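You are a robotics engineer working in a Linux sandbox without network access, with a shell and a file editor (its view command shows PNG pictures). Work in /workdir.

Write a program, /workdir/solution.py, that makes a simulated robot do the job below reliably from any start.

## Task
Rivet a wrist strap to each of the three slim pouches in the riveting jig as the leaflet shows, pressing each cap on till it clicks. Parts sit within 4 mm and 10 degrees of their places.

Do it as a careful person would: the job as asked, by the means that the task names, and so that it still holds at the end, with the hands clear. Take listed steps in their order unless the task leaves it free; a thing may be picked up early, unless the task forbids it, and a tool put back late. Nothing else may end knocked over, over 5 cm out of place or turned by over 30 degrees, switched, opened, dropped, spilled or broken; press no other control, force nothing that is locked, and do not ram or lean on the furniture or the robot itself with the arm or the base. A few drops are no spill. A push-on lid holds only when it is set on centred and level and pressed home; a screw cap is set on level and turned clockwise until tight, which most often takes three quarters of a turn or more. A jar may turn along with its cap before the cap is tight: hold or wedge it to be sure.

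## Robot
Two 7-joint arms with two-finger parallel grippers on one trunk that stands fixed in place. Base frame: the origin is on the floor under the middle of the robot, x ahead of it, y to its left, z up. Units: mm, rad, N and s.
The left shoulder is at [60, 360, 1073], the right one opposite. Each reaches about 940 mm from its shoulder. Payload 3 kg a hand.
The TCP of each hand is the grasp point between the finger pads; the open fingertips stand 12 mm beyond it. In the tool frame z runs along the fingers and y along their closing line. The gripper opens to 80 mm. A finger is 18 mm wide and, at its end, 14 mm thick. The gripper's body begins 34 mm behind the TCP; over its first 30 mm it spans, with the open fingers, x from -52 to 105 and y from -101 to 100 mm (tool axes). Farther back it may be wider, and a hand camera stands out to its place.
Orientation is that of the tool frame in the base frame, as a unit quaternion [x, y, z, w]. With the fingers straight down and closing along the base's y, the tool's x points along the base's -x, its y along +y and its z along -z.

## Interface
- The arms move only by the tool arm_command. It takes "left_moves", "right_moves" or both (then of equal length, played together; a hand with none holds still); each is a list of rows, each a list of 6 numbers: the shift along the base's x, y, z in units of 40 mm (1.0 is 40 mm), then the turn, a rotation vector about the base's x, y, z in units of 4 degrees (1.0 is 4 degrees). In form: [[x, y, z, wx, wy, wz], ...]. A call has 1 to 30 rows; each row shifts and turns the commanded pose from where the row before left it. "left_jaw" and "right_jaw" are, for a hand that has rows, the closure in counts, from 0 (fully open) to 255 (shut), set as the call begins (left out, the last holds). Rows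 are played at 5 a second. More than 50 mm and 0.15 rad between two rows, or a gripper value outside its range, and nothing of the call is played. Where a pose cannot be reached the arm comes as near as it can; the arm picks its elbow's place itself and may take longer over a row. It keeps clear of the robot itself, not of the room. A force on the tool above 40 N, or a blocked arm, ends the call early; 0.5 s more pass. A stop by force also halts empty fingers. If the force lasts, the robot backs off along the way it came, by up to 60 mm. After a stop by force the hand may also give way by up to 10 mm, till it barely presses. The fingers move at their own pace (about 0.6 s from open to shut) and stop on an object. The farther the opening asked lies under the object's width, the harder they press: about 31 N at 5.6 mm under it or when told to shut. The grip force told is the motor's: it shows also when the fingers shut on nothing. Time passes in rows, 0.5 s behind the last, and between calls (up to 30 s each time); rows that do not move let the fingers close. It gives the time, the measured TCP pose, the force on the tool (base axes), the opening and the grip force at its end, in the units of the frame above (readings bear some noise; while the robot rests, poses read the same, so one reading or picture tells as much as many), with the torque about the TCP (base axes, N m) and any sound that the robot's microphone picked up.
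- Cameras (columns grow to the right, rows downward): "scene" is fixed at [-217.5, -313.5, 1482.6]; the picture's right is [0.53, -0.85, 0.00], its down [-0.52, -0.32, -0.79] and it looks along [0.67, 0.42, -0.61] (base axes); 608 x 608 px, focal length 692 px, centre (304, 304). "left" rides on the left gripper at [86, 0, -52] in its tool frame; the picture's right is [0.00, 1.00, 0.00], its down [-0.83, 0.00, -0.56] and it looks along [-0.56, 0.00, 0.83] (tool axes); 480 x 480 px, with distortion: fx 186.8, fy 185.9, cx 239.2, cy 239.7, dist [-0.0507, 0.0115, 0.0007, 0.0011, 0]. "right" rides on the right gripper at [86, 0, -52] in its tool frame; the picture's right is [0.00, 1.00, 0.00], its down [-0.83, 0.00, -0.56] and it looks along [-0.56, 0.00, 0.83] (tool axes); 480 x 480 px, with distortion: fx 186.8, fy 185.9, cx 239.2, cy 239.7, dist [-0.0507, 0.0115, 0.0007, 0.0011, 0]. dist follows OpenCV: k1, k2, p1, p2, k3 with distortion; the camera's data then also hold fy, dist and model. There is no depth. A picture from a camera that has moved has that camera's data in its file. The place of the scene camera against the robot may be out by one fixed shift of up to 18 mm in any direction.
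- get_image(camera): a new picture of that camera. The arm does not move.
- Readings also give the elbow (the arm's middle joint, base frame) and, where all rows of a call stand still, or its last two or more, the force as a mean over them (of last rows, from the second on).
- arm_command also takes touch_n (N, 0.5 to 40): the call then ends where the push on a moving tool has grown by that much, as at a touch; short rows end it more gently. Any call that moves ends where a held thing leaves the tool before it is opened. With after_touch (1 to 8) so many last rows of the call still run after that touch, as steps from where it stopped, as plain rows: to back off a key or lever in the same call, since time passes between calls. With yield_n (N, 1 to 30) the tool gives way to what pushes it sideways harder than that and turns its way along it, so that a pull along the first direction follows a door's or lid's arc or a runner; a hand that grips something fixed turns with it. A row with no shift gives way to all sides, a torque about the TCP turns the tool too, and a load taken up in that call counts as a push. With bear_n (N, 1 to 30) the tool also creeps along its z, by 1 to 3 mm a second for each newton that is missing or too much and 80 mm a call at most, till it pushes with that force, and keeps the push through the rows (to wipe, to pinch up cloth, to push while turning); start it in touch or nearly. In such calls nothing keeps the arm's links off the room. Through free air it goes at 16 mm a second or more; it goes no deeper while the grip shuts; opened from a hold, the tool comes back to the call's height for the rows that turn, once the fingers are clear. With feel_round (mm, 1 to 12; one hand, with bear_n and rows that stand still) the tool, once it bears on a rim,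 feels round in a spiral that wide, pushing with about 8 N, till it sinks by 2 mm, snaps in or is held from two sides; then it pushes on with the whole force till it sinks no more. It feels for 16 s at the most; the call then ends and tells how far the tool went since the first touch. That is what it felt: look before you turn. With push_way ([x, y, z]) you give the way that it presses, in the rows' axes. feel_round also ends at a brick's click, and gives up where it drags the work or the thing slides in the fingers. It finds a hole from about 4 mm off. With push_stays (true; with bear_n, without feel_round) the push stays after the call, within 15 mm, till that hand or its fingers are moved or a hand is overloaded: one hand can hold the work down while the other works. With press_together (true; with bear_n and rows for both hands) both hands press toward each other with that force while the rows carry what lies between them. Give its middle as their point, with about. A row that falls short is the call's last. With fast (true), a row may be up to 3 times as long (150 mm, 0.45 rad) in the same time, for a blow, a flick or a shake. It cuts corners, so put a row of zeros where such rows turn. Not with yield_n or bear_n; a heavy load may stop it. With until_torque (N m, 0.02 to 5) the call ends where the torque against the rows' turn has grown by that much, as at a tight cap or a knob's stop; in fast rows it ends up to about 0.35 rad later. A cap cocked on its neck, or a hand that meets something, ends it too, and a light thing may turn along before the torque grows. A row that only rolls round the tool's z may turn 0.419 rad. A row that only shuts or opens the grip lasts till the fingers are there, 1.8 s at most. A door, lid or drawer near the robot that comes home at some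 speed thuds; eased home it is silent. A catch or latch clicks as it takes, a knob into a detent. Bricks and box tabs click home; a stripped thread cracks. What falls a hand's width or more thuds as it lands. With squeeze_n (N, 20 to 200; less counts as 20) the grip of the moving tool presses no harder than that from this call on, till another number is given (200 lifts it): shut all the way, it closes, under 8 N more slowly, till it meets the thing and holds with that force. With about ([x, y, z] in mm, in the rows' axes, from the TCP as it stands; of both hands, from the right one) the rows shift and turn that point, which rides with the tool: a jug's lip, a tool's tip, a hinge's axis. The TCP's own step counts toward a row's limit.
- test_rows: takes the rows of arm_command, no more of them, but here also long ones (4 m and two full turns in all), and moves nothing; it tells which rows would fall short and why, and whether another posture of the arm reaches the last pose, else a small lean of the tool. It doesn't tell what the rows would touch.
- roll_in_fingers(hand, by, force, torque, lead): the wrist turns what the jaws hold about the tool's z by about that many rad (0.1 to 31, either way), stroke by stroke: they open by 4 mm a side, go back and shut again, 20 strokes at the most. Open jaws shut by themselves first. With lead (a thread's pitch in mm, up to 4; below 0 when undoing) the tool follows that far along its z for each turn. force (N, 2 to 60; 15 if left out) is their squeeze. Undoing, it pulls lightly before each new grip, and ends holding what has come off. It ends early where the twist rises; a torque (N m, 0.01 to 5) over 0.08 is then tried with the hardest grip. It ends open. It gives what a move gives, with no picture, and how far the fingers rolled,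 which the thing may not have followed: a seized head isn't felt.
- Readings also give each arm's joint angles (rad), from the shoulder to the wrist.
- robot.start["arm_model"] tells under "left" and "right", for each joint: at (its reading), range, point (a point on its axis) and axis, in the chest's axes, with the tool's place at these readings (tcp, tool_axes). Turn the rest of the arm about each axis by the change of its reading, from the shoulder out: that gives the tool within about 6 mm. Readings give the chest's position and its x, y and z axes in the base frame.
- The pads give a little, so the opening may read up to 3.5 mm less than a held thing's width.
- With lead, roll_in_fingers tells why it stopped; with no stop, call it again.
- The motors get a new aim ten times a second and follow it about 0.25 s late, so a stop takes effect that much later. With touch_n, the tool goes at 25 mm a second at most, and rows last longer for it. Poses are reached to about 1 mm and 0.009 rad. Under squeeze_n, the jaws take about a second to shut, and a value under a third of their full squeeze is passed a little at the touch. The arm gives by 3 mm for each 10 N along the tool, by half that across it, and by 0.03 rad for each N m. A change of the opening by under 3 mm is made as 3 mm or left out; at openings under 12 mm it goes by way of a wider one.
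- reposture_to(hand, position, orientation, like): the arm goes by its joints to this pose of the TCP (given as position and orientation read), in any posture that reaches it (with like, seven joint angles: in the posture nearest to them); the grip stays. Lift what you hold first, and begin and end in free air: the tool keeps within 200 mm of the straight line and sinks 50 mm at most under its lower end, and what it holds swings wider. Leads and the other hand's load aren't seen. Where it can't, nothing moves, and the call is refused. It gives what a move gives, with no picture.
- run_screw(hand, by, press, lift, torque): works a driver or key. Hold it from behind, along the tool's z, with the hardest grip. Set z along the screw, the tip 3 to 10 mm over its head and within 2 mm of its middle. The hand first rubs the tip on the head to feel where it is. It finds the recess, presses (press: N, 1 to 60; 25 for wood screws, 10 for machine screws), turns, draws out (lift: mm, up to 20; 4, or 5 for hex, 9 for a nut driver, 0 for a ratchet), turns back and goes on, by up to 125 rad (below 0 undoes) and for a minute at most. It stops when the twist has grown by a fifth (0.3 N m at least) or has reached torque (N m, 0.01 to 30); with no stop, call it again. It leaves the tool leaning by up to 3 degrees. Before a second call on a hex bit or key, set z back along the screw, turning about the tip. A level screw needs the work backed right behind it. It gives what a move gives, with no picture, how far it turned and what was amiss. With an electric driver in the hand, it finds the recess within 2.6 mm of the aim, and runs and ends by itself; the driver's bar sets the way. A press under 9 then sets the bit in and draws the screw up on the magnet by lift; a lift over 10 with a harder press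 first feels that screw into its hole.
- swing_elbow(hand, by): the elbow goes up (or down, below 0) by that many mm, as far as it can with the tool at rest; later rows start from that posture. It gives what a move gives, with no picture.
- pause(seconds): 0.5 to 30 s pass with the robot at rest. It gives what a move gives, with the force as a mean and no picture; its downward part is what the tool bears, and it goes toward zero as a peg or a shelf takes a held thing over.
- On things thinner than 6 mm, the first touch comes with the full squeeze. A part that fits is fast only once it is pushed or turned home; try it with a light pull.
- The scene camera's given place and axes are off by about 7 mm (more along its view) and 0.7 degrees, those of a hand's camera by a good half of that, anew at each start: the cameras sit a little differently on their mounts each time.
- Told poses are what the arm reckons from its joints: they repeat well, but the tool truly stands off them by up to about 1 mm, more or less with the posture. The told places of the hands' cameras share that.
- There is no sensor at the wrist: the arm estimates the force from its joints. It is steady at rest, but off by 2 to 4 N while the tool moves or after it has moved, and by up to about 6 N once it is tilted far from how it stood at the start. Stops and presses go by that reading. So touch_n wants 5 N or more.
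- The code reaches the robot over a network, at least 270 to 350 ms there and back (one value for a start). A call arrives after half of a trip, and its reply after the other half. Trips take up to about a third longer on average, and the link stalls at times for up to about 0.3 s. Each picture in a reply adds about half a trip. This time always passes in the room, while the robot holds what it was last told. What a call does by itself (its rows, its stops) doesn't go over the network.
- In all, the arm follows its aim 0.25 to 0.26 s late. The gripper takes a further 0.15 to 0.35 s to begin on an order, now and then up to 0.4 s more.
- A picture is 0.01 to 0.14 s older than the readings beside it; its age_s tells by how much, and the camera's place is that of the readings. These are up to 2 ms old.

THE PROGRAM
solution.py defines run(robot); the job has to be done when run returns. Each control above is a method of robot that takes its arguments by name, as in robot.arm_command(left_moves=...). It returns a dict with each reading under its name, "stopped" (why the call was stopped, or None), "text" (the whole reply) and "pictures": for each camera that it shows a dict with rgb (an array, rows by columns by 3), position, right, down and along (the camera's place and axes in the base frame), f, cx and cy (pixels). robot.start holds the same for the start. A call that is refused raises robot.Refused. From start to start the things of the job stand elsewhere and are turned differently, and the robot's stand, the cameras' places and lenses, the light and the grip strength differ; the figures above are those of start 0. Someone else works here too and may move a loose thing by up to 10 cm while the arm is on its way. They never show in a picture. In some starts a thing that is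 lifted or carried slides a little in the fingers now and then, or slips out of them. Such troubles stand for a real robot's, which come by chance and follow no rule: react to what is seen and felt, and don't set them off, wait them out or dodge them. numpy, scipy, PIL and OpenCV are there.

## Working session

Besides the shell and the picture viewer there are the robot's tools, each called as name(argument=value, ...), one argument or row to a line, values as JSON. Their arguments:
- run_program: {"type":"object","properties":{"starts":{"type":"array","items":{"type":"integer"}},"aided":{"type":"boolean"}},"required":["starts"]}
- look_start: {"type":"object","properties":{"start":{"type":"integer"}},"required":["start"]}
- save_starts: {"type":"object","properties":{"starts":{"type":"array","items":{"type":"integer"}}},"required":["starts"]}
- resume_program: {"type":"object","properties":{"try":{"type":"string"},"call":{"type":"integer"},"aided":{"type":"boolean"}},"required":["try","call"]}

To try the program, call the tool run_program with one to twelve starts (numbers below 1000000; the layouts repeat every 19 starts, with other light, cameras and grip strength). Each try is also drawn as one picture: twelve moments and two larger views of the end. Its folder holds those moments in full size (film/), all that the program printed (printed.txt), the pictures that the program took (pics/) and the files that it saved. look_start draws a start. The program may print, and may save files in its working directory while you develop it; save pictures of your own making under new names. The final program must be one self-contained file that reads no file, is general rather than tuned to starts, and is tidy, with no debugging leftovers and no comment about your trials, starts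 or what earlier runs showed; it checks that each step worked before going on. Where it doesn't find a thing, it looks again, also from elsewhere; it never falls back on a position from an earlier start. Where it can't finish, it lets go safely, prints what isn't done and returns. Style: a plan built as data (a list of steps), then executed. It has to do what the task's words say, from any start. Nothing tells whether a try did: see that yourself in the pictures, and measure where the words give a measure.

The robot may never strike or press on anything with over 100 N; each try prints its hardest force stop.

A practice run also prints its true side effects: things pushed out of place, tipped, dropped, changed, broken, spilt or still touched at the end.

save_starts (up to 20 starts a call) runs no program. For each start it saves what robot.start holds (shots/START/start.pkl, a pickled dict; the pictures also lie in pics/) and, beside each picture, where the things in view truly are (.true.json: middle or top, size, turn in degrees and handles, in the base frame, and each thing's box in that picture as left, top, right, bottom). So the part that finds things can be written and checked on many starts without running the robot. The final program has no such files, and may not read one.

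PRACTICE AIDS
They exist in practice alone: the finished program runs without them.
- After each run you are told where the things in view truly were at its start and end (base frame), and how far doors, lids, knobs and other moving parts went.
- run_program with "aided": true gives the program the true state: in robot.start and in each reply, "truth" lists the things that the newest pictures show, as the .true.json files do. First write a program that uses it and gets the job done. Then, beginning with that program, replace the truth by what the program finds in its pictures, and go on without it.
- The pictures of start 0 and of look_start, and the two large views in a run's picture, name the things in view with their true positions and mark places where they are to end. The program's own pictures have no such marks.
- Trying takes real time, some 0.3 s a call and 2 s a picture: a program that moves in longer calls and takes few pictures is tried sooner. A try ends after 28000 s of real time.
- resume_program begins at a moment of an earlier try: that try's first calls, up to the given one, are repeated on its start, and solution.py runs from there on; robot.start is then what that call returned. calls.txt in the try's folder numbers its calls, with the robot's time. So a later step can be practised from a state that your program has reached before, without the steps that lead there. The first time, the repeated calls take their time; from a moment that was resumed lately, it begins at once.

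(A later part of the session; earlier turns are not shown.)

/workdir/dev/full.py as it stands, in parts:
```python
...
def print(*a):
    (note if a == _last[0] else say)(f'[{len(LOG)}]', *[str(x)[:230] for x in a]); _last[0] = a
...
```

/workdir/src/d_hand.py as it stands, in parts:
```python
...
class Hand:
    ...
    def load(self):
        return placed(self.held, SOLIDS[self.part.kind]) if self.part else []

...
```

```bash
cd /workdir && cat src/a_geometry.py src/d_hand.py src/e_room.py
```

```text
"""Rivet a wrist strap to each of three pouches in the riveting jig.

The leaflet's order is kept: posts into the anvils, pouches over the posts,
strap tabs over the posts, caps pressed on. Every part is found and measured
by fitting its outline to the hand cameras' pictures. Lengths are in mm and
angles in degrees.
"""
import copy
import itertools
import math
import re
from collections import Counter, namedtuple

import cv2
import numpy as np
from scipy.spatial.transform import Rotation


# ---------------------------------------------------------------- geometry

def frame(position=(0, 0, 0), axes=None):
    result = np.eye(4)
    result[:3, 3] = position
    if axes is not None:
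        result[:3, :3] = axes
    return result


def turn(*vector):
    """Rotation matrix of a rotation vector."""
    return cv2.Rodrigues(np.radians(np.array(vector, float)))[0]


def level(x, y, z, yaw=0.0):
    return frame((x, y, z), turn(0, 0, yaw))


def nudge(six):
    """Frame of a small shift and rotation vector."""
    return frame(six[:3], turn(*six[3:6]))


def inverse(f):
    return frame(-f[:3, :3].T @ f[:3, 3], f[:3, :3].T)


def apply(f, points):
    return np.asarray(points, float) @ f[:3, :3].T + f[:3, 3]


def unit(v):
    return v / np.maximum(np.linalg.norm(v, axis=-1, keepdims=True), 1e-9)


def wrap(angle):
    return (angle + 180.0) % 360.0 - 180.0


def heading(v):
    return math.degrees(math.atan2(v[1], v[0]))


def yaw_of(f):
    return heading(f[:3, 0])


def lean_of(f):
    """Angle of the frame's z axis from the vertical."""
    return math.degrees(math.acos(np.clip(f[2, 2], -1, 1)))


def apart(a, b):
    """Horizontal distance."""
    return math.hypot(a[0] - b[0], a[1] - b[1])


def span(low, high, step):
    return np.linspace(low, high, int(round((high - low) / step)) + 1)


def corners(low, high):
    return np.array(list(itertools.product(*zip(low, high))), float)


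FINGERS_DOWN = np.diag([-1.0, 1.0, -1.0])


def tool_frame(pose):
    """Frame of a pose (x, y, z, yaw, tilt). At yaw 0 the camera is on the
    robot's side of the hand; a positive tilt raises the camera."""
    return frame(pose[:3], turn(0, 0, pose[3]) @ FINGERS_DOWN @ turn(0, pose[4], 0))




# ---------------------------------------------------------------- the hands

class Trouble(Exception):
    """A step did not go as planned and has to be tried anew."""


OPEN = 80.0
EASY_POSTURE = [-0.64, -0.6, 0.0, 2.8, 0.0, 0.9, -0.64]


class Hand:
    """One arm with its gripper and camera. Poses are (x, y, z, yaw, tilt). `offset` makes the two
    arms agree on places; `held` is the frame, in the tool's, of the `part` in the fingers."""

    def __init__(self, robot, name):
        self.robot, self.name = robot, name
        self.side = 1 if name == 'left' else -1
        self.shoulder = np.array([60.0, 360.0 * self.side, 1073.0])
        self.mount = NOMINAL_MOUNT
        self.offset, self.bias = np.zeros(3), np.zeros(3)
        self.part, self.grip, self.held = None, None, None
        self.reply = robot.start
        self.angles = np.zeros(2)
        self.adopt_orientation()

    def reading(self, what):
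        return np.array(self.reply[f'{self.name}_{what}'], float)

    @property
    def tool(self):
        return frame(self.reading('position') + self.bias, Rotation.from_quat(self.reading('orientation')).as_matrix())

    @property
    def pose(self):
        return np.r_[self.tool[:3, 3], self.angles]

    @property
    def opening(self):
        return float(self.reading('gripper_width'))

    @property
    def load(self):
        return placed(self.held, SOLIDS[self.part.kind]) if self.part else []

    @property
    def dropped(self):
        return self.part is not None and self.opening < self.grip.width / 2

    @property
    def twisted(self):
        """Whether the upper arm has rolled so far that its joints may run into their ends."""
        return abs(self.reading('joint angles')[2]) > 1.3

    def untwist(self):
        here = {what: self.reading(what).tolist() for what in ('position', 'orientation')}
        self.reply = self.robot.reposture_to(hand=self.name, like=EASY_POSTURE, **here)
        self.adopt_orientation()

    def adopt_orientation(self):
        """Take the measured orientation for the commanded one, as the robot does after a stop."""
        self.aim = self.tool[:3, :3]
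        yaw = heading(self.aim[:, 1]) - 90
        upright = turn(0, 0, -yaw) @ self.aim
        self.angles = np.array([self.angles[0] + wrap(yaw - self.angles[0]), -math.degrees(math.asin(upright[0, 2]))])

    def send(self, rows, opening=None, **options):
        options[f'{self.name}_moves'] = [[float(v) for v in row] for row in rows]
        if opening is not None:
            options[f'{self.name}_jaw'] = int(round(np.clip(255 * (1 - opening / OPEN), 0, 255)))
        self.reply = self.robot.arm_command(**options)
        return self.reply['stopped']

    def move(self, *poses, step=45.0, opening=None, **options):
        """Go through the poses in straight lines. Gives the reason if the robot stopped early."""
        here, axes, plan = self.pose, self.aim, []
        for pose in poses:
            change = np.array(pose, float) - here
            count = max(1, math.ceil(np.linalg.norm(change[:3]) / step), math.ceil(np.linalg.norm(change[3:]) / 7.5))
            for k in range(1, count + 1):
                between = here + change * k / count
                turned = tool_frame(between)[:3, :3]
                spin = Rotation.from_matrix(turned @ axes.T).as_rotvec(degrees=True)
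                plan.append((np.r_[change[:3] / count / 40, spin / 4], between[3:], turned))
                axes = turned
            here = here + change
        for first in range(0, len(plan), 30):
            chunk = plan[first:first + 30]
            stopped = self.send([row for row, _, _ in chunk], opening, **options)
            self.angles, self.aim = chunk[-1][1:]
            if Rotation.from_matrix(self.aim.T @ self.tool[:3, :3]).magnitude() > 0.03:
                self.adopt_orientation()
            if self.part and stopped and 'left the tool' in stopped:
                self.set_jaws(0)
            if self.dropped:
                raise Trouble(f'the {self.part.kind} slipped out of the fingers')
            if stopped:
                return stopped
        return None

    def go(self, *poses, **options):
        """A move through free air."""
        stopped = self.move(*poses, **options)
        if stopped or np.linalg.norm(self.pose[:3] - poses[-1][:3]) > 4:
            raise Trouble(f'the {self.name} arm did not arrive ({stopped or "out of reach"})')

    def set_jaws(self, opening, rows=3):
        self.send([np.zeros(6)] * rows, opening)

    def take(self, part, grip, centre):
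        """Note that the fingers hold a part; in shutting they have drawn its centre between them."""
        self.part, self.grip, self.held, part.state = part, grip, inverse(self.tool) @ part.frame, 'held'
        self.held[1, 3] -= apply(self.held, centre)[1]

    def give_up(self):
        """Note that the part is no longer held, and give it."""
        part, self.part = self.part, None
        part.frame, part.state = self.tool @ self.held, 'loose'
        return part

    def look(self):
        picture = self.robot.get_image(camera=self.name)['pictures'][self.name]
        view = View(picture, self.mount, self.opening)
        view.tool[:3, 3] += self.offset
        self.bias = view.tool[:3, 3] - self.reading('position')
        return view


def raised(pose, by):
    return np.array(pose, float) + (0, 0, by, 0, 0)


def pose_at(place, point, yaw, tilt=0.0):
    """The pose that brings a point of the tool's frame to a place."""
    return np.r_[place - apply(tool_frame((0, 0, 0, yaw, tilt)), point), yaw, tilt]


def camera_pose(place, yaw, tilt=0.0):
    return pose_at(place, NOMINAL_MOUNT[:3, 3], yaw, tilt)


def calibrate(hand, fingers, views, jig):
    """Fit the camera's mount and the jig's place together. The fingers tie the camera to the
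    tool; the jig, seen from several sides, gives the camera's true direction."""
    first = locate_fingers(fingers[0]).x
    sights = [Sight(view, jig_shape, lambda x, view=view: inverse(view.tool @ NOMINAL_MOUNT @ nudge(x)) @ jig @ level(*x[6:]))
              for view in views]
    sights += [Sight(view, lambda eye, view=view: finger_outline(view.opening),
                     lambda x: inverse(NOMINAL_MOUNT @ nudge(x)), False) for view in fingers]
    result = fit(sights, (*first, 0, 0, 0, 0), (3, 3, 3, 1, 1, 1, 8, 8, 4, 3), (6, 4, 3, 2, 1.5, 1.5))
    hand.mount = NOMINAL_MOUNT @ nudge(result.x)
    return Found(jig @ level(*result.x[6:]), min(result.support))


# ---------------------------------------------------------------- keeping clear
# A solid is a list of boxes; a box is the frame at its middle and its half sizes.

def box(low, high, base=np.eye(4)):
    low, high = np.array(low, float), np.array(high, float)
    return base @ frame((low + high) / 2), np.abs(high - low) / 2


def placed(base, solid):
    return [(base @ middle, half) for middle, half in solid]


def bottom(solid):
    return min(middle[2, 3] - np.abs(middle[2, :3]) @ half for middle, half in solid)


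def round_box(radius, low, high):
    """An upright cylinder, as the four boxes that make up an octagon."""
    return [box((-radius, -0.415 * radius, low), (radius, 0.415 * radius, high), level(0, 0, 0, yaw)) for yaw in (0, 45, 90, 135)]


LEAFLET = frame((112, 0, 0), turn(0, 21.3, 0))
LEAFLET_HALF = 210.0
TALL_THINGS = [
    box((-1, -LEAFLET_HALF, 0), (4, LEAFLET_HALF, 320), LEAFLET),
    box((0, -120, 0), (130, 120, 320), LEAFLET),
    box((233, -2000, -500), (900, 2000, 2000)),
    box((187, -2000, -500), (900, -485, 2000)),
]
TABLE = [box((TABLE_TOP[0][0], TABLE_TOP[1][0], -50), (TABLE_TOP[0][1], TABLE_TOP[1][1], 0))]
JIG_SOLID = [box((-PLATE[0], -PLATE[1], 0), PLATE), box((112, -LEAFLET_HALF, 0), (233, LEAFLET_HALF, 4))] + [
    part for y in ANVIL_YS for part in (
        box((ANVIL_X - 10, y - 10, 0), (ANVIL_X + 10, y + 10, ANVIL_TOP)), box((-101, y - 12, 0), (-82, y + 12, 28)),
        box((75, y - 25, 0), (81, y - 19, 28)), box((75, y + 42, 0), (81, y + 48, 28)))]
BOARD_SOLID = [box((-BOARD[0], -BOARD[1], 0), BOARD)] + [
    part for y in BOARD_ROWS for part in (
        box((CAP_X - 4, y - 4, 0), (CAP_X + 4, y + 4, CAP_Z + 3)), box((-96, y - 8, 0), (TAB_X - 3, y + 8, TAB_Z)),
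        box((-6, y - 9, 0), (12, y + 9, BOARD[2] + 2)))]
SOLIDS = {
    'post': [box((-6, -6, 0), (6, 6, POST_HEAD)), box((-2, -2, 0), (2, 2, POST_LENGTH))],
    'pouch': [box((11, *POUCH_LOW[1:]), POUCH_HIGH), box((*POUCH_LOW[:2], FLAP_LOW), (11, POUCH_HIGH[1], FLAP_TOP))],
    'tab': [box((-14, -11, 0), (11, 11, TAB_THICK)), box((-55, -9, 0), (-14, 9, 5)), box((-100, -10, -14), (-55, 10, 5)),
            box((-125, -18, -21), (-100, 18, -10)), box((-164, -18, -21), (-125, 18, -20))],
    'cap': [box((-6.6, -6.6, 0), (6.6, 6.6, 7))],
}
FLAT_BOXES = {'post': 0, 'pouch': 2, 'tab': 1, 'cap': 0}
HAND_SOLID = [
    box((-20, -103, -107), (20, 103, -34)), box((-32, -32, -112), (32, 32, -88)),
    box((-52, -17, -81), (-20, 17, -44)),
    box((77, -13, -83), (112, 13, -48)), box((20, -6, -101), (80, 6, -70)),
    box((-31, -93, -153), (31, -30, -110)), box((-7, 30, -128), (7, 104, -106)),
] + round_box(45, -300, -110)
FINGER_STEPS = ((9, 0, 14.3, -6, FINGERTIP), (10.5, 7, 21, -18, -6), (10.5, 10, 30, -36, -18))
WRIST_BACK, WRIST_OFFSET, WRIST_HALF = 207.0, 88.0, (58.0, 135.0, 58.0)


def hand_solid(opening):
    return HAND_SOLID + [box((-x, side * (opening / 2 + inner), top), (x, side * (opening / 2 + outer), tip))
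                         for x, inner, outer, top, tip in FINGER_STEPS for side in (1, -1)]


def wrist_frame(hand, tool):
    """Where the forearm ends; y runs along the axis of the joint there."""
    flange = apply(tool, (0, 0, -WRIST_BACK))
    axis = unit(np.cross(tool[:3, 2], (hand.shoulder - flange) * (1, 1, 0)))
    inward = np.cross(axis, tool[:3, 2])
    return frame(flange + WRIST_OFFSET * inward, np.c_[inward, axis, tool[:3, 2]])


def reach_margin(hand, pose):
    """How much the elbow and the wrist have to spare in this pose; below zero it is out of reach."""
    arm = wrist_frame(hand, tool_frame(pose))[:3, 3] - hand.shoulder
    length, twist = np.linalg.norm(arm), (pose[3] - heading(arm)) * hand.side
    return min(length - 215, 695 - length, 3 * (twist + 200), 3 * (110 - twist))


def separation(frames, halves, solid):
    """For each of a stack of solids a lower bound on its distance from another solid."""
    others, sizes = np.array([middle for middle, _ in solid]), np.array([half for _, half in solid])
    axes = frames[:, :, None, :3, :3].swapaxes(-1, -2)
    cosines = axes @ others[:, :3, :3]
    offset = (axes @ (others[:, :3, 3] - frames[:, :, None, :3, 3])[..., None])[..., 0]
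    a, b, spread = halves[:, None, :, None], sizes[:, None, :], np.abs(cosines)
    faces = np.maximum(np.abs(offset) - a[..., 0] - (spread * b).sum(-1),
                       np.abs((offset[..., None] * cosines).sum(-2)) - sizes - (spread * a).sum(-2))
    one, two = [1, 2, 0], [2, 0, 1]
    edges = (np.abs(offset[..., two, None] * cosines[..., one, :] - offset[..., one, None] * cosines[..., two, :])
             - a[..., one, :] * spread[..., two, :] - a[..., two, :] * spread[..., one, :]
             - b[..., one] * spread[..., two] - b[..., two] * spread[..., one]) / np.sqrt(np.maximum(1 - spread ** 2, 1e-4))
    return np.maximum(faces.max(-1), np.where(spread < 0.999, edges, -np.inf).max((-1, -2))).min((1, 2))


def near(solid, point, distance):
    """The boxes of a solid that come within a horizontal distance of a point."""
    return [(middle, half) for middle, half in solid if apart(middle[:3, 3], point) - np.linalg.norm(half) < distance]


def distinct(way):
    return way[:1] + [b for a, b in zip(way, way[1:]) if np.linalg.norm(b - a) > 0.01]


class Part:
    """A loose thing as last seen. `state` is 'loose', 'held' or 'fitted'; `spent` lists the grips that failed."""

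    def __init__(self, kind, place):
        self.kind, self.frame, self.state = kind, place, 'loose'
        self.spent = []

    @property
    def position(self):
        return self.frame[:3, 3]

    @property
    def solid(self):
        return placed(self.frame, SOLIDS[self.kind])


class Room:
    """What stands in the hands' way."""

    def __init__(self, jig):
        self.jig, self.board, self.parts = jig, None, []

    @property
    def table(self):
        return self.jig[2, 3]

    def solids(self, but=None):
        """What lies on the table, each with the number of its first boxes that a part can rest on."""
        solids = [(placed(self.jig, JIG_SOLID), 1)] + ([(placed(self.board, BOARD_SOLID), 1)] if self.board is not None else [])
        return solids + [(part.solid, FLAT_BOXES[part.kind]) for part in self.parts if part is not but and part.state != 'held']

    def things(self, but=None):
        return [piece for solid, _ in self.solids(but) for piece in solid]

    def fixtures(self):
        """The small things that rise from the floor."""
        return [piece for solid, flat in self.solids() for piece in solid[flat:]]

    def floor(self, points, but=None):
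        """Height of the table or of the flat thing on it under each point."""
        height = np.full(np.shape(points)[:-1], self.table)
        for middle, half in (piece for solid, flat in self.solids(but) for piece in solid[:flat]):
            over = (np.abs(apply(inverse(middle), points)[..., :2]) < half[:2]).all(-1)
            height = np.where(over, np.maximum(height, middle[2, 3] + half[2]), height)
        return height

    def gaps(self, hand, poses, opening, load=(), but=None, only_tall=False):
        """For each pose the distance from the tall things, and from the table and what lies on it."""
        solid = hand_solid(opening) + list(load)
        tools = np.array([tool_frame(pose) for pose in poses])
        frames = tools[:, None] @ np.array([middle for middle, _ in solid])
        frames = np.concatenate([frames, [[wrist_frame(hand, tool)] for tool in tools]], 1)
        halves = np.array([half for _, half in solid] + [WRIST_HALF])
        tall = separation(frames, halves, placed(self.jig, TALL_THINGS))
        if only_tall:
            return tall
        bottoms = frames[..., 2, 3] - (np.abs(frames[..., 2, :3]) * halves).sum(-1) - self.table
        low = bottoms.min(1) - LOW_THINGS_TOP
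        close = low < 10
        if close.any():
            deep = bottoms.min(0) < LOW_THINGS_TOP + 10
            places = frames[close][:, deep, :3, 3].reshape(-1, 3)
            centre = places.mean(0)
            radius = max(apart(centre, place) for place in places) + np.linalg.norm(halves[deep], axis=1).max() + 10
            low[close] = separation(frames[close][:, deep], halves[deep], placed(self.jig, TABLE) + near(self.things(but), centre, radius))
        return tall, np.minimum(low, 10)

    def passes(self, hand, way, opening, load, but, needs):
        """Whether the hand keeps the needed gaps all along a way."""
        for a, b in zip(way, way[1:]):
            count = 2 + int(max(np.linalg.norm((b - a)[:3]) / 10, np.abs(b - a)[3:].max() / 4))
            poses = np.linspace(a, b, count)
            tall, low = self.gaps(hand, poses, opening, load, but)
            if tall.min() < needs[0] or low.min() < needs[1] or min(reach_margin(hand, pose) for pose in poses) < needs[2]:
                return False
        return True

    def needs(self, hand, poses, opening, load, but):
        """The gaps to keep near these poses: the usual ones, or less where they leave no more."""
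        tall, low = self.gaps(hand, poses, opening, load, but)
        return min(20, tall.min() - 1.5), min(3.5, low.min() - 0.5), min(-10, *(reach_margin(hand, pose) - 5 for pose in poses))

    def way_out(self, hand, pose, opening, load=(), but=None):
        """Poses that lead from a pose up to the height for crossing, from where the hand can draw back."""
        needs = self.needs(hand, [pose], opening, load, but)
        outward = math.copysign(1, pose[1] - self.jig[1, 3])
        rise = self.table + LOW_THINGS_TOP + 6 - bottom(placed(tool_frame(pose), hand_solid(opening) + list(load)))
        rise = rise if rise > 2 else 0.0
        for (back, aside), first in itertools.product(((0, 0), (15, 0), (35, 0), (0, 25), (0, 50), (5, 75), (0, 100)), (rise, min(rise, 14))):
            beside = pose + (-back, aside * outward, 0, 0, 0)
            way = [pose, raised(pose, first), raised(beside, first), raised(beside, rise)]
            drawn = np.r_[min(beside[0], self.jig[0, 3] + 20), way[-1][1:]]
            if self.passes(hand, [way[-1], drawn], opening, load, but, (*needs[:2], -999)) and self.passes(hand, way, opening, load, but, needs):
                return distinct(way)
        return None

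    def allows(self, hand, pose, opening, load=(), but=None, tall=20, low=2.5):
        """Whether the hand can get to a pose with these gaps; the one below it may be 3 mm less."""
        if reach_margin(hand, pose) < 15:
            return False
        gaps = self.gaps(hand, [pose, raised(pose, 3)], opening, load, but)
        return gaps[0].min() >= tall and gaps[1][1] >= low and self.way_out(hand, pose, opening, load, but) is not None

    def route(self, hand, goal, opening, load=(), but=None):
        """Poses that lead from where the hand is to the goal, over the things and round the leaflet."""
        out, back = self.way_out(hand, hand.pose, opening, load, but), self.way_out(hand, goal, opening, load, but)
        if out and back:
            needs = self.needs(hand, [out[0], out[-1], back[0], back[-1]], opening, load, but)
            if apart(out[0], goal) < 40 and self.passes(hand, [out[0], goal], opening, load, but, needs):
                return [goal]
            for lift, limit in itertools.product((0, 20), (math.inf, 60, 20, -20, -60, -110)):
                ends = [np.r_[min(pose[0], self.jig[0, 3] + limit), raised(pose, lift)[1:]] for pose in (out[-1], back[-1])]
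                for bend in ([], [np.r_[self.jig[0, 3] - 20, np.mean(ends, 0)[1:]]]):
                    way = [out[-1], ends[0], *bend, ends[1], back[-1]]
                    if self.passes(hand, way, opening, load, but, needs):
                        return distinct(out + way[1:-1] + back[::-1])[1:] or [goal]
        raise Trouble(f'no clear way for the {hand.name} arm')
```

```bash
cd /workdir && cat src/f_finding.py src/c_shapes.py; cat dev/full.py dev/rec.py dev/mk.sh
```

```text
# ---------------------------------------------------------------- finding things

STEEL_TINT = (-0.01, -0.055)


def tints(view):
    """Logarithms of red and blue against green, with the gripper's grey body as neutral."""
    logs = np.log(view.smooth + 4)
    tint = np.dstack([logs[..., 0] - logs[..., 1], logs[..., 2] - logs[..., 1]])
    return tint - np.median(tint[-25:].reshape(-1, 2), axis=0)


def redness(view):
    """How much redder than the green table top each pixel is."""
    red = tints(view)[..., 0]
    return red - np.percentile(red[view.hidden == 0], 15)


def darkness(view, width):
    """Logarithm of how much darker each pixel is than what surrounds things of this many pixels."""
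    green = np.log(cv2.GaussianBlur(view.rgb[..., 1], (0, 0), 1.0) + 4)
    return cv2.morphologyEx(green, cv2.MORPH_BLACKHAT, np.ones((width, width), np.uint8))


def shine(view):
    """How much each pixel looks like bright steel: grey without being dark, or a small glint."""
    grey = soft(np.linalg.norm(tints(view) - STEEL_TINT, axis=-1), 0.12, 0.04)
    green = np.log(view.smooth[..., 1] + 4)
    glint = green - np.log(cv2.medianBlur(view.smooth[..., 1].astype(np.uint8), 21) + 4.0)
    return np.minimum(np.maximum(grey, soft(glint, 0.1, 0.4)), soft(darkness(view, 41), 0.75, 0.45))


def soft(values, low, high):
    """From -1 at `low` to 1 at `high`."""
    return np.clip(2 * (values - low) / (high - low) - 1, -1, 1).astype(np.float32)


class Chart:
    """A level grid of cells, onto which pictures are laid as if seen from straight above."""

    def __init__(self, base, xs, ys, z, cell):
        self.cell = cell
        xs, ys = np.arange(*xs, cell), np.arange(*ys, cell)
        self.points = apply(base, np.stack([*np.meshgrid(xs, ys, indexing='ij'), np.full((len(xs), len(ys)), z)], -1))
        self.yaw = yaw_of(base)

    def lay(self, view, image, jig=None):
        """The image's value at each cell, and how finely the picture shows the cell (0: not at all)."""
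        seen = apply(inverse(view.camera), self.points)
        uv = view.pixels(seen)
        shown = view.shows(uv) & (np.hypot(seen[..., 0], seen[..., 1]) < 2 * seen[..., 2])
        if jig is not None:
            shown &= ~behind_leaflet(view.camera[:3, 3], self.points, jig)
        reach = np.linalg.norm(seen, axis=-1)
        return sample(image, uv), shown * (view.camera[2, 3] - self.points[..., 2]) * (200 / reach) ** 3 / 200

    def merge(self, views, feature, jig=None, doubt=1e-3, unseen=0):
        laid = [self.lay(view, feature(view), jig) for view in views] + [(unseen, doubt)]
        return (sum(value * weight for value, weight in laid) / sum(weight for _, weight in laid)).astype(np.float32)

    def kernel(self, patches, yaw):
        """Patches are (low corner, high corner, value); later ones cover earlier ones."""
        half = int(max(np.hypot(*np.abs([low, high]).max(0)) for low, high, _ in patches) / self.cell) + 1
        steps = np.arange(-half, half + 1) * self.cell
        local = np.stack(np.meshgrid(steps, steps, indexing='ij'), -1) @ turn(0, 0, yaw)[:2, :2]
        kernel = np.zeros(local.shape[:2], np.float32)
        for low, high, value in patches:
            kernel[((local >= low) & (local <= high)).all(-1)] = value
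        for sign in (1, -1):
            kernel[kernel * sign > 0] /= 2 * max(abs(kernel[kernel * sign > 0].sum()), 1)
        return kernel

    def match(self, values, patches, yaws):
        """For each cell the best agreement (up to 1) with a pattern centred there, and its yaw."""
        stack = np.stack([cv2.filter2D(values, -1, self.kernel(patches, yaw), borderType=cv2.BORDER_CONSTANT) for yaw in yaws])
        return stack.max(0), np.asarray(yaws)[stack.argmax(0)]

    def peaks(self, score, least, spacing, yaws=None):
        """The best places in falling order."""
        score, found = score.copy(), []
        while score.max() > least and len(found) < 12:
            cell = np.unravel_index(score.argmax(), score.shape)
            place = self.points[cell]
            found.append(Found(level(*place, self.yaw + (0 if yaws is None else yaws[cell])), float(score[cell])))
            score[np.linalg.norm(self.points - place, axis=-1) < spacing] = -np.inf
        return found


def behind_leaflet(eye, points, jig):
    local = inverse(jig @ LEAFLET)
    eye, points = apply(local, eye), apply(local, points)
    share = eye[0] / np.minimum(eye[0] - points[..., 0], -1e-6)
    crossing = eye[1] + share * (points[..., 1] - eye[1])
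    return (points[..., 0] > -5) & (np.minimum(np.abs(crossing), np.abs(points[..., 1]) - 3) < LEAFLET_HALF + 5)


def spot_jig(view):
    chart = Chart(np.eye(4), (150, 1000), (-550, 850), TABLE_ABOUT + PLATE[2], 3.0)
    x, y, _ = PLATE
    patches = [((-x - 25, -y - 15), (x - 10, y + 15), -1), ((-x, -y), (x, y), 1)]
    score, yaws = chart.match(chart.merge([view], lambda v: soft(redness(v), 0.05, 0.17)), patches, span(-15, 15, 3))
    return [Found(found.frame @ level(0, 0, -PLATE[2]), found.support) for found in chart.peaks(score, 0.55, 200, yaws)]


def spot_board(views, jig):
    chart = Chart(jig, (-300, 300), (-650, -100), BOARD[2], 2.5)
    x, y, _ = BOARD
    patches = [((-x - 12, -y - 12), (x + 12, y + 12), -1), ((-x, -y), (x, y), 1)]
    patches += [((TAB_X - 12, row - 9), (TAB_X + 9, row + 9), -1) for row in BOARD_ROWS]
    values = chart.merge(views, lambda v: soft(redness(v), 0.12, 0.24), jig)
    score, yaws = chart.match(values, patches, span(-60, 60, 3))
    return [Found(found.frame @ level(0, 0, -BOARD[2]), found.support) for found in chart.peaks(score, 0.5, 200, yaws)]


def spot_pouches(views, room):
    """Frames at the pouches' middles; which end has the flap is left open."""
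    chart = Chart(room.jig, *TABLE_TOP, 14.0, 2.5)
    x, y = (np.subtract(POUCH_HIGH, POUCH_LOW) / 2)[:2]
    patches = [((-x - 10, -y - 10), (x + 10, y + 10), -1), ((-x, -y), (x, y), 1)]
    values = chart.merge(views, lambda v: np.minimum(soft(darkness(v, 121), 0.2, 0.6), soft(redness(v), 0.03, 0.1)), room.jig)
    score, yaws = chart.match(values, patches, span(-90, 86, 4))
    return [Found(found.frame @ level(0, 0, -14), found.support) for found in chart.peaks(score, 0.5, 55, yaws)]


def spot_steel(views, room):
    """Places where something small and steely lies that is not a known thing."""
    chart = Chart(room.jig, (-215, 225), TABLE_TOP[1], 0.0, 1.5)
    chart.points[..., 2] = room.floor(chart.points) + 4
    views = [view.without(room.fixtures()) for view in views]
    patches = [((-13, -13), (13, 13), -1), ((-8.5, -8.5), (8.5, 8.5), 0), ((-4.6, -4.6), (4.6, 4.6), 1)]
    score, _ = chart.match(chart.merge(views, shine, room.jig, 0.02, -1), patches, [0])
    return [Found(found.frame @ level(0, 0, -4), found.support) for found in chart.peaks(score, 0.3, 14)]


POST_POSTURES = ((0, [0], FLAT),
                 (40, span(0, 340, 20), (1.5, 1.5, 1.5, 10, 10, FIXED)),
                 (109, span(0, 345, 15), (0.5, 1.5, 1.5, 10, FIXED, FIXED)))


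def resting_post(place, lean, azimuth):
    """Frame of a post with its middle over a place on the floor and its stem leaning toward an azimuth."""
    axes = turn(0, 0, azimuth) @ turn(0, lean, 0)
    lowest = apply(frame(axes=axes), [(6, 0, 0), (6, 0, POST_HEAD), (2, 0, POST_LENGTH)])[:, 2].min()
    return frame(place - axes[:, 2] * (4, 4, 0) - (0, 0, lowest), axes)


def best_views(views, place, count):
    """The views that show a place from nearest by."""
    ring = place + 9 * circle((0, 0, 0.5), 1, ANY, 6)[:, :3]
    clear = [view for view in views if view.shows(view.project(ring)).all() and apply(inverse(view.camera), place)[2] > 20]
    return sorted(clear, key=lambda view: np.linalg.norm(view.camera[:3, 3] - place))[:count]


def settle_post(views, guess, search=4.0):
    """How a post near this place on the floor stands, leans or lies."""
    steps = span(-search, search, 1.0)
    results = []
    for lean, azimuths, spread in POST_POSTURES:
        ranked = []
        for azimuth in azimuths:
            posed = resting_post(guess[:3, 3], lean, azimuth)
            stack = shifted(posed, grid(steps, steps, [0]))
            total = sum(scores(view, post_shape(apply(inverse(posed), view.camera[:3, 3])), inverse(view.camera) @ stack) for view in views)
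            ranked.append((total.max() / len(views), stack[total.argmax()]))
        for score, posed in sorted(ranked, key=lambda entry: -entry[0])[:3]:
            found = locate(views, post_shape, posed, spread, 0, (2, 1.5, 1.5))
            if not lean or lean_of(found.frame) > 25:
                results.append((score + found.support + (0 if lean else 0.1), found))
    return max(results, key=lambda entry: entry[0])[1]


def settle_pouch(views, guess):
    """Which way round a pouch lies whose middle is near this frame."""
    ends = [guess @ level(0, 0, 0, yaw) @ level(-POUCH_MIDDLE[0], -POUCH_MIDDLE[1], 0) for yaw in (0, 180)]
    fits = [locate(views, pouch_shape, end, (3, 3, FIXED, FIXED, FIXED, 4), 6, (4, 3, 2, 1.5, 1.5)).frame for end in ends]
    return max((locate(views, flap_shape, end, (0.5, 0.5, FIXED, FIXED, FIXED, 0.5), 0, (1.5,)) for end in fits), key=lambda found: found.support)


def settle_tab(views, guess):
    """Which way a tab lies whose steel stud is near this place on the floor."""
    steps = span(-4, 4, 1.0)
    stack = np.concatenate([shifted(guess @ level(0, 0, 0, yaw) @ level(-TAB_STUD, 0, 0), grid(steps, steps, [0])) for yaw in span(0, 358, 2)])
    outline = tab_shape(np.array([0, 0, 100.0]))
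    total = sum(scores(view, outline, inverse(view.camera) @ stack) for view in views)
    return locate(views, tab_shape, stack[total.argmax()], (1.5, 1.5, 1 if len(views) > 1 else FIXED, FIXED, FIXED, 3))


def settle_cap(views, guess):
    return locate(views, cap_shape, guess, (1.5, 1.5, 1 if len(views) > 1 else FIXED, FIXED, FIXED, FIXED), 5)


# ---------------------------------------------------------------- the things
# Each has its own frame, with z up from its underside. The pouch and the tab
# have their origin at the hole; x points away from the robot when they lie in
# the jig.

TABLE_ABOUT = 740.0
LOW_THINGS_TOP = 34.0
TABLE_TOP = ((-230.0, 235.0), (-490.0, 680.0))
BOARD = (95.0, 85.0, 9.0)
BOARD_ROWS, TAB_X, TAB_Z, CAP_X, CAP_Z = (50.0, 0.0, -50.0), -33.5, 21.0, 62.3, 19.0
PLATE = (105.0, 150.0, 10.0)
ANVIL_X, ANVIL_YS, ANVIL_TOP, CUP_FLOOR = -45.8, (-95.0, 0.0, 95.0), 19.6, 16.8
POST_HEAD, POST_LENGTH = 3.0, 15.0
FLAP_LOW, FLAP_TOP = 9.5, 12.5
POUCH_LOW, POUCH_HIGH = (-12.6, -16.8, 0.0), (138.2, 38.7, 22.0)
POUCH_MIDDLE = (62.8, 10.95)
TAB_THICK, TAB_STUD = 3.5, -44.2
CAP_RESTING = 28.0
CAP_PROFILE = ((6.3, 0.0), (6.3, 4.2), (5.6, 5.3), (4.2, 6.2), (2.2, 6.8), (0.5, 7.0))
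HEAD_PROFILE = ((4.8, 0.0), (5.6, 0.8), (6.0, 1.8), (6.0, POST_HEAD))


def skirted(outline, eye, drop):
    """The outline of a slab: where a side faces the eye, its lower edge bounds the slab."""
    outline = outline.copy()
    outline[facing(outline, eye) > 0, 2] -= drop
    return outline


def jig_shape(eye):
    x, y, z = PLATE
    edges = polyline([(x, y), (-x, y), (-x, -y), (x, -y)], z, ANY, 6)
    parts = [edges[facing(edges, eye) < 0.3]]
    for y in ANVIL_YS:
        parts += [circle((ANVIL_X, y, ANVIL_TOP - 0.5), 10.1, BRIGHTER, 16),
                  circle((ANVIL_X, y, ANVIL_TOP), 6.35, DARKER, 24),
                  line((-82.85, y - 10, 23.3), (-82.85, y + 10, 23.3), ANY, 2.5)]
    return np.vstack(parts)


def anvil_shape(eye):
    return np.vstack([circle((0, 0, -0.5), 10.1, BRIGHTER, 16), circle((0, 0, 0), 6.35, DARKER, 32)])


def stem_shape(eye, low=POST_HEAD + 1):
    toward = unit(np.array([eye[0], eye[1], 0.0]))
    side = 2.0 * np.array([-toward[1], toward[0], 0.0])
    top, bottom = np.array([0, 0, POST_LENGTH - 1.0]), np.array([0, 0, low])
    tip = circle((0, 0, POST_LENGTH - 0.5), 1.75, ANY, 16)
    if math.hypot(eye[0], eye[1]) < 0.3 * abs(eye[2]):
        return tip
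    tip = tip[tip[:, :3] @ toward * eye[2] < 0]
    return np.vstack([line(side + bottom, side + top, ANY, 1.0), line(top - side, bottom - side, ANY, 1.0), tip])


def crosses(points, eye, radius, low, high):
    """Whether the lines from points to the eye pass through a cylinder about the z axis."""
    path = points[:, None] + span(0.5, 20, 0.5)[:, None] * unit(eye - points)[:, None]
    return ((np.hypot(path[..., 0], path[..., 1]) < radius) & (path[..., 2] > low) & (path[..., 2] < high)).any(1)


def silhouette(profile, eye):
    """The outline of a convex turned part with this profile of radii and heights."""
    angle = np.radians(span(0, 352.5, 7.5))
    body = np.vstack([np.c_[radius * np.cos(angle), radius * np.sin(angle), np.full(len(angle), z)] for radius, z in profile])
    ahead = unit(-eye)
    right = unit(np.cross(ahead, (0.001, 0.002, 1)))
    rays = body - eye
    flat = np.c_[rays @ right, rays @ np.cross(right, ahead)] / (rays @ ahead)[:, None]
    rim = body[cv2.convexHull(flat.astype(np.float32), returnPoints=False).ravel()]
    steps = np.roll(rim, -1, 0) - rim
    return np.c_[rim + steps / 2, unit(steps), np.full(len(rim), ANY)]


def head_shape(eye):
    """A post's head: its upper edge from above, else its silhouette and the flat under it."""
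    rise = unit(eye)[2]
    head = circle((0, 0, POST_HEAD), 6.0, ANY, 36) if rise > 0.45 else silhouette(HEAD_PROFILE, eye)
    if rise < -0.3:
        head = np.vstack([head, circle((0, 0, 0), HEAD_PROFILE[0][0], ANY, 24)])
    return head[~crosses(head[:, :3], eye, 2.7, POST_HEAD, POST_LENGTH + 0.5)]


def post_shape(eye):
    stem = stem_shape(eye)
    return np.vstack([head_shape(eye), stem[~crosses(stem[:, :3], eye, 6.3, 0, POST_HEAD)]])


def board_shape(eye):
    x, y, z = BOARD
    edges = polyline([(-x, -y), (x, -y), (x, y), (-x, y), (-x, -y)], z, ANY, 5)
    return skirted(edges, eye, z)


def cap_shape(eye):
    """The dome against what lies behind it."""
    outline = silhouette(CAP_PROFILE, eye)
    return outline[outline[:, 2] > 3.0]


def flap_shape(eye):
    (x, right, _), (_, left, _) = POUCH_LOW, POUCH_HIGH
    edges = polyline([(11, left), (x, left), (x, right), (11, right)], FLAP_TOP, DARKER, 2.5)
    stitches = [polyline([(-10.5, y + 1), (-10.5, y - 1)], FLAP_TOP, BRIGHTER, 2) for y in span(-10.6, 34.4, 5)]
    stitches += [polyline([(-9.4, y - 1), (-9.4, y + 1)], FLAP_TOP, BRIGHTER, 2) for y in span(-10.6, 34.4, 5)]
    edges = skirted(edges, eye, FLAP_TOP - FLAP_LOW)
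    edges[:, 6] = ANY
    return np.vstack([edges, circle((0, 0, FLAP_TOP), 2.9, ANY, 28), *stitches])


def gripped_flap_shape(eye, opening):
    """Between the fingers the pouch is squashed to their opening."""
    outline = flap_shape(eye)
    outline[:, 1] *= min(1.0, (opening + 1.2) / (POUCH_HIGH[1] - POUCH_LOW[1]))
    return outline


def pouch_shape(eye):
    (_, right, _), (end, left, _) = POUCH_LOW, POUCH_HIGH
    sides = np.vstack([polyline([(15, right), (end - 3, right)], 11.0, DARKER, 4),
                       polyline([(end - 3, left), (15, left)], 11.0, DARKER, 4)])
    return np.vstack([flap_shape(eye), sides[np.abs(facing(sides, eye)) < 0.45]])


def tab_shape(eye):
    half = [(10.9, 0), (10.9, 5.8), (4.2, 11.2), (0, 11.5), (-5.8, 11.4), (-14.5, 5.5), (-17.5, 5.5)]
    edges = np.vstack([polyline(half, TAB_THICK, DARKER, 1.2), polyline([(-21.05, 5), (-21.05, 0)], TAB_THICK, DARKER, 1.2),
                       polyline([(-29.2, 0), (-29.2, 3.8)], 4.7, DARKER, 1.2),
                       polyline([(-33, 4), (-39, 4)], 4.7, DARKER, 1.5),
                       polyline([(-49, 4), (-56, 4)], 4.7, DARKER, 1.5)])
    outline = [skirted(mirrored(edges), eye, TAB_THICK), circle((TAB_STUD, 0, 5.3), 3.7, BRIGHTER, 16)]
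    if unit(eye)[2] > 0.9:
        outline.append(circle((0, 0, TAB_THICK), 2.45, DARKER, 20))
    return np.vstack(outline)
_run = run
_attempt = attempt
def attempt(job, robot, step):
    note('==', step.title, f'(call {len(LOG)})')
    if job.room: ROOMS.append(dict(call=len(LOG), jig=job.room.jig, board=job.room.board, parts=[(p.kind, p.frame, p.state) for p in job.room.parts], hands=[(h.pose, h.mount, h.offset, h.bias) for h in job.hands]))
    return _attempt(job, robot, step)
_last = [None]
def print(*a):
    (note if a == _last[0] else say)(f'[{len(LOG)}]', *[str(x)[:230] for x in a]); _last[0] = a
def body(r):
    t0 = time.time()
    try:
        _run(r)
    finally:
        say('calls', len(LOG), 'pictures', sum(e[0] == 'get_image' for e in LOG), 'sim', LOG[-1][2].get('time_s'), 'real', round(time.time() - t0))
def run(robot): dev_run(robot, body)


# ======== development only
import pickle, time, traceback
np.set_printoptions(precision=2, suppress=True, linewidth=220)
LOG, FITS, ROOMS = [], [], []
import builtins
NOTES = open('notes.txt', 'w')
def say(*a): builtins.print(*a); builtins.print(*a, file=NOTES, flush=True)
def note(*a): builtins.print(*a, file=NOTES, flush=True)
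class Recorder:
    def __init__(self, robot):
        self._r = robot; self.start = robot.start; self.Refused = robot.Refused
        self.truth = robot.start.get('truth'); LOG.append(('start', {}, dict(robot.start))); self.verbose = True
    def __getattr__(self, name):
        def call(**kw):
            rep = getattr(self._r, name)(**kw)
            LOG.append((name, kw, dict(rep)))
            if rep.get('truth'): self.truth = rep['truth']
            if name == 'get_image':
                for p in rep['pictures'].values(): p['index'] = len(LOG) - 1
            elif name != 'test_rows' and (self.verbose or rep.get('stopped')):
                h = kw.get('hand') or ('right' if 'right_moves' in kw else 'left')
                extra = {k: v for k, v in rep.items() if not k.startswith(('left', 'right', 'chest')) and k not in ('time_s', 'text', 'pictures', 'stopped', 'truth')}
                opts = {k: v for k, v in kw.items() if 'moves' not in k}
                note(f'  #{len(LOG)-1} t={rep["time_s"]} {h[0]}', rep[h + '_position'], 'F', rep[h + '_force'], 'w', rep[h + '_gripper_width'], opts or '', (rep['stopped'] or '')[:150], {k[:25]: str(v)[:200] for k, v in extra.items() if not k.startswith('stop')} or '')
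            return rep
        return call
    def things(self, word):
        return [t for t in self.truth if word in t['name'] and 'size' in t]
_View_init = View.__init__
def _init(self, picture, mount, opening):
    _View_init(self, picture, mount, opening); self.index = picture.get('index', 0)
View.__init__ = _init
_locate = locate
def locate(views, shape, guess, spread, *a, **k):
    f = _locate(views, shape, guess, spread, *a, **k)
    FITS.append(dict(views=[(v.index, v.mount, v.opening) for v in views], shape=shape.__name__, outline=shape(apply(inverse(f.frame), views[0].camera[:3, 3])), tools=[v.tool for v in views], guess=guess, spread=spread, a=a, k=k, frame=f.frame, support=f.support))
    note(f'  fit{len(FITS)-1} {shape.__name__} pics {[v.index for v in views]} at', f.frame[:3, 3], f'yaw {yaw_of(f.frame):.1f} lean {lean_of(f.frame):.1f} moved', f.frame[:3, 3] - guess[:3, 3], f'support {f.support:.2f}')
    return f
def dev_run(robot, body):
    rec = Recorder(robot)
    try:
        body(rec)
    except Exception:
        say(traceback.format_exc())
    finally:
        pickle.dump(dict(log=LOG, fits=FITS, rooms=ROOMS), open('log.pkl', 'wb'))
#!/bin/bash
cd /workdir; cat src/[a-y]_*.py dev/rec.py "$@" > solution.py; python -m py_compile solution.py && wc -l solution.py
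```

```bash
cd /workdir && cat runs/022_start53/printed.txt | cut -c1-200 | head -30; grep -v '^fit\|  fit' runs/022_start53/notes.txt | cut -c1-220 | head -60
```

```text
[57] set a post into the left anvil: the fingers did not get the post
[127] set a post into the right anvil: no post can be got at
[245] Not done: set a post into the right anvil; lay a pouch over the right post; lay a strap tab over the right post; set a cap on the right post; press the right cap till it clicks
calls 245 pictures 59 sim 478.1 real 401
== find the jig (call 1)
  #1 t=3.6 l [329.5, 558.1, 999.9] F [-0.2, 0.8, 0.1] w 80.0   
  #2 t=7.0 r [329.9, -559.2, 999.7] F [-0.2, 0.0, 0.4] w 80.0   
  #3 t=9.7 l [380.0, 166.4, 1000.2] F [1.8, -0.2, 1.0] w 80.0   
== calibrate the left camera (call 5)
  #5 t=12.3 l [467.6, 167.0, 888.9] F [-0.1, 1.2, 0.7] w 80.0 {'left_jaw': 0}  
  #7 t=14.9 l [465.6, 162.0, 787.7] F [-0.5, -0.7, 0.9] w 80.0 {'left_jaw': 0}  
  #9 t=18.2 l [429.6, 178.9, 797.6] F [1.5, 1.4, 1.1] w 80.0 {'left_jaw': 0}  
calibrated left [465.12 165.54 740.  ] 0.673697099789329
== find the pouches (call 11)
  #11 t=21.7 l [440.6, 425.1, 968.2] F [-0.2, -0.5, 0.2] w 80.0 {'left_jaw': 0}  
  #13 t=24.1 l [440.1, 624.5, 967.4] F [0.3, -1.3, 0.0] w 80.0 {'left_jaw': 0}  
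  #15 t=26.9 l [607.9, 562.1, 838.5] F [-0.9, -0.4, 1.1] w 29.4 {'left_jaw': 159}  
examined pouch [535.66 563.4  740.  ] -> [474.41 549.42 740.  ] 3 0 0.8974358974358975
  #17 t=29.9 l [422.6, 404.8, 837.4] F [1.2, 2.4, 0.5] w 29.4 {'left_jaw': 159}  
examined pouch [351.44 404.99 740.  ] -> [410.63 425.63 740.  ] -169 0 0.9506929553086743
  #19 t=33.8 l [572.2, 537.4, 838.1] F [0.6, 0.0, 0.0] w 29.4 {'left_jaw': 159}  
examined pouch [571.14 466.07 740.  ] -> [633.79 466.41 740.  ] 171 0 0.8295454545454546
== calibrate the right camera (call 21)
  #21 t=37.8 l [330.3, 560.3, 998.8] F [1.0, 1.6, 0.1] w 29.4   
  #22 t=41.9 r [467.5, 94.6, 888.0] F [-1.2, -1.9, 0.6] w 80.0 {'right_jaw': 0}  
  #24 t=44.4 r [465.6, 100.2, 788.7] F [-0.8, -0.6, 0.4] w 80.0 {'right_jaw': 0}  
  #26 t=46.0 r [465.3, 100.4, 794.7] F [-1.4, -0.1, -0.2] w 80.0 {'right_jaw': 0}  
  #27 t=48.7 r [429.5, 81.2, 799.3] F [0.6, -2.1, 0.3] w 80.0 {'right_jaw': 0}  
calibrated right [466.46 165.06 739.47] 0.8014841707185837
== find the posts, tabs and caps (call 29)
  #29 t=53.7 r [330.0, -559.3, 998.8] F [-0.1, 0.7, 0.5] w 80.0   
  #30 t=56.8 l [362.1, 104.7, 858.3] F [0.0, 2.4, -0.1] w 80.0 {'left_jaw': 0}  
  #32 t=60.6 l [330.3, 558.8, 1000.4] F [-0.1, 0.0, 0.1] w 80.0   
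  #33 t=63.9 r [373.0, -77.0, 858.3] F [-1.2, -0.4, 1.3] w 80.0 {'right_jaw': 0}  
  #35 t=66.1 r [373.9, -245.5, 858.6] F [-0.2, 1.4, -0.2] w 80.0 {'right_jaw': 0}  
  #37 t=68.7 r [554.3, -244.7, 857.4] F [-1.7, -1.4, -0.4] w 80.0 {'right_jaw': 0}  
  #39 t=70.9 r [553.3, -95.4, 858.4] F [-1.5, -1.0, -0.4] w 80.0 {'right_jaw': 0}  
  #41 t=74.9 r [487.7, -10.5, 792.4] F [0.7, -0.1, 0.3] w 30.1 {'right_jaw': 159}  
  #43 t=77.6 r [428.8, 0.9, 793.0] F [-0.2, -0.1, -0.7] w 30.1 {'right_jaw': 159}  
  #45 t=81.4 r [427.1, -21.3, 793.0] F [-1.2, -0.7, 0.5] w 30.1 {'right_jaw': 159}  
examined post [415.99  -9.7  740.  ] -> [416.25 -13.67 742.95] 100 40 0.7606685049755897
== set a post into the left anvil (call 47)
grip post [ 604.11 -121.53  740.  ] right Grip(pose=array([ 598.81, -124.59,  756.52,   30.  ,   -5.  ]), opening=20, width=3.4, grade=1)
  #47 t=85.9 r [599.1, -125.3, 793.2] F [-1.5, -0.9, 0.8] w 20.1 {'right_jaw': 191}  
  #49 t=89.2 r [599.4, -124.6, 757.1] F [1.2, -0.5, -0.2] w 20.1 {'touch_n': 8}  
  #50 t=91.3 r [599.2, -124.7, 756.6] F [1.0, -1.7, -0.7] w 0.0 {'right_jaw': 255}  
  #51 t=93.2 r [599.2, -124.7, 756.6] F [0.9, -1.7, -0.8] w 20.1 {'right_jaw': 191}  
  #52 t=94.3 r [599.0, -125.3, 792.8] F [-0.5, -0.1, -0.1] w 20.1   
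  #53 t=95.8 r [589.9, -138.5, 793.4] F [-1.0, 0.1, 0.0] w 30.1 {'right_jaw': 159}  
  #55 t=98.5 r [539.7, -122.5, 792.7] F [0.4, 0.4, -0.6] w 30.1 {'right_jaw': 159}  
examined post [ 604.1 -121.8  740. ] -> [ 602.17 -125.41  740.  ] 0 0 0.08610338093694235
[57] set a post into the left anvil: the fingers did not get the post
== set a post into the left anvil (call 57)
  #57 t=101.2 r [541.6, -61.9, 858.0] F [-0.8, -0.6, -1.0] w 80.0 {'right_jaw': 0}  
  #59 t=103.3 r [580.5, -182.3, 857.7] F [-0.7, 0.2, 1.3] w 80.0 {'right_jaw': 0}  
  #61 t=104.9 r [601.6, -182.6, 858.6] F [-1.4, -0.8, -0.1] w 80.0 {'right_jaw': 0}  
  #63 t=106.9 r [560.5, -61.6, 857.9] F [0.5, -0.2, 0.8] w 80.0 {'right_jaw': 0}  
grip post [ 554.77 -151.2   740.  ] right Grip(pose=array([ 553.63, -151.2 ,  756.96,    0.  ,   -5.  ]), opening=20, width=3.4, grade=1)
  #65 t=110.2 r [554.4, -151.3, 792.8] F [-0.6, 0.5, 0.0] w 20.1 {'right_jaw': 191}  
  #67 t=113.5 r [553.8, -151.6, 756.6] F [0.4, -1.1, 1.1] w 20.1 {'touch_n': 8}  
  #68 t=115.6 r [553.7, -151.7, 756.6] F [0.4, -0.9, 1.2] w 3.1 {'right_jaw': 255}  
  #69 t=117.0 r [553.9, -151.6, 796.5] F [-1.2, -0.4, -1.6] w 3.1   
  #70 t=119.2 r [517.0, -224.4, 796.8] F [-0.3, -0.9, -0.2] w 3.4   
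  #71 t=120.2 r [517.9, -225.2, 782.0] F [-1.0, 0.0, 0.4] w 3.4   
```

```bash
cd /workdir && grep -v '^fit\|  fit\|^  #' runs/022_start53/notes.txt | cut -c1-200 | sed -n 14,45p; ls runs/022_start53; python - <<'E'
import pickle,numpy as np
np.set_printoptions(precision=1,suppress=True,linewidth=200)
L=pickle.load(open('runs/022_start53/log.pkl','rb'))
log=L['log']
last={}
for i,e in enumerate(log):
    for t in e[2].get('truth') or []:
        if 'post' in t['name'] and 'size' in t:
            k=t['name']; v=np.array(t.get('middle',t.get('top')))
            if k not in last or np.linalg.norm(v-last[k])>1.5:
                print(i,k,v,t.get('size'),{a:b for a,b in t.items() if a not in('name','middle','size','box')}); last[k]=v
E
```

```text
examined post [ 604.1 -121.8  740. ] -> [ 602.17 -125.41  740.  ] 0 0 0.08610338093694235
[57] set a post into the left anvil: the fingers did not get the post
== set a post into the left anvil (call 57)
grip post [ 554.77 -151.2   740.  ] right Grip(pose=array([ 553.63, -151.2 ,  756.96,    0.  ,   -5.  ]), opening=20, width=3.4, grade=1)
examined post [ 518.28 -224.19  740.  ] -> [ 518.51 -224.71  740.  ] 0 0 0.7036842485427882
grip post [ 518.51 -224.71  740.  ] left Grip(pose=array([ 523.51, -224.71,  756.  ,    0.  ,    0.  ]), opening=20, width=3.4, grade=0)
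height post -3.5 off [-0.54 -0.4 ] left
== set a post into the middle anvil (call 95)
grip post [ 662.05 -135.68  740.  ] right Grip(pose=array([ 650.15, -166.76,  754.51,   -5.  ,  -20.  ]), opening=80.0, width=3.4, grade=1)
examined post [ 525.75 -186.6   740.  ] -> [ 525.85 -186.5   740.  ] 0 0 0.7831392857229366
grip post [ 525.85 -186.5   740.  ] right Grip(pose=array([ 530.85, -186.5 ,  756.  ,    0.  ,    0.  ]), opening=20, width=3.4, grade=0)
height post -2.7 off [ 0.03 -0.45] right
== set a post into the right anvil (call 127)
[127] set a post into the right anvil: no post can be got at
== set a post into the right anvil (call 127)
[127] set a post into the right anvil: no post can be got at
== set a post into the right anvil (call 127)
[127] set a post into the right anvil: no post can be got at
== set a post into the right anvil (call 127)
[127] set a post into the right anvil: no post can be got at
== set a post into the right anvil (call 127)
[127] set a post into the right anvil: no post can be got at
== set a post into the right anvil (call 127)
[127] set a post into the right anvil: no post can be got at
== lay a pouch over the left post (call 127)
grip pouch [410.63 425.63 740.  ] left Grip(pose=array([ 358.64,  404.61,  755.  , -169.24,    0.  ]), opening=68, width=46.5, grade=0)
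height pouch 5.2 off [ 0.69 -0.29] left
height pouch 2.1 off [ 0.42 -0.1 ] left
height pouch 2.1 off [ 0.42 -0.1 ] left
height pouch 9.5 off [-0.93 -0.81] left
height pouch 9.5 off [-0.93 -0.81] left
height pouch 9.5 off [-0.93 -0.81] left
calls.txt
film
film.png
log.pkl
notes.txt
pics
printed.txt
solution.py
0 rivet post None [12.0, 12.0, 15.0] {'centre': [415.0, -9.0, 749.0], 'yaw': 69.0, 'tilt': 40, 'foot_top_z': [738.0, 760.0]}Traceback (most recent call last):
  File "<stdin>", line 10, in <module>
TypeError: unsupported operand type(s) for -: 'NoneType' and 'NoneType'
```

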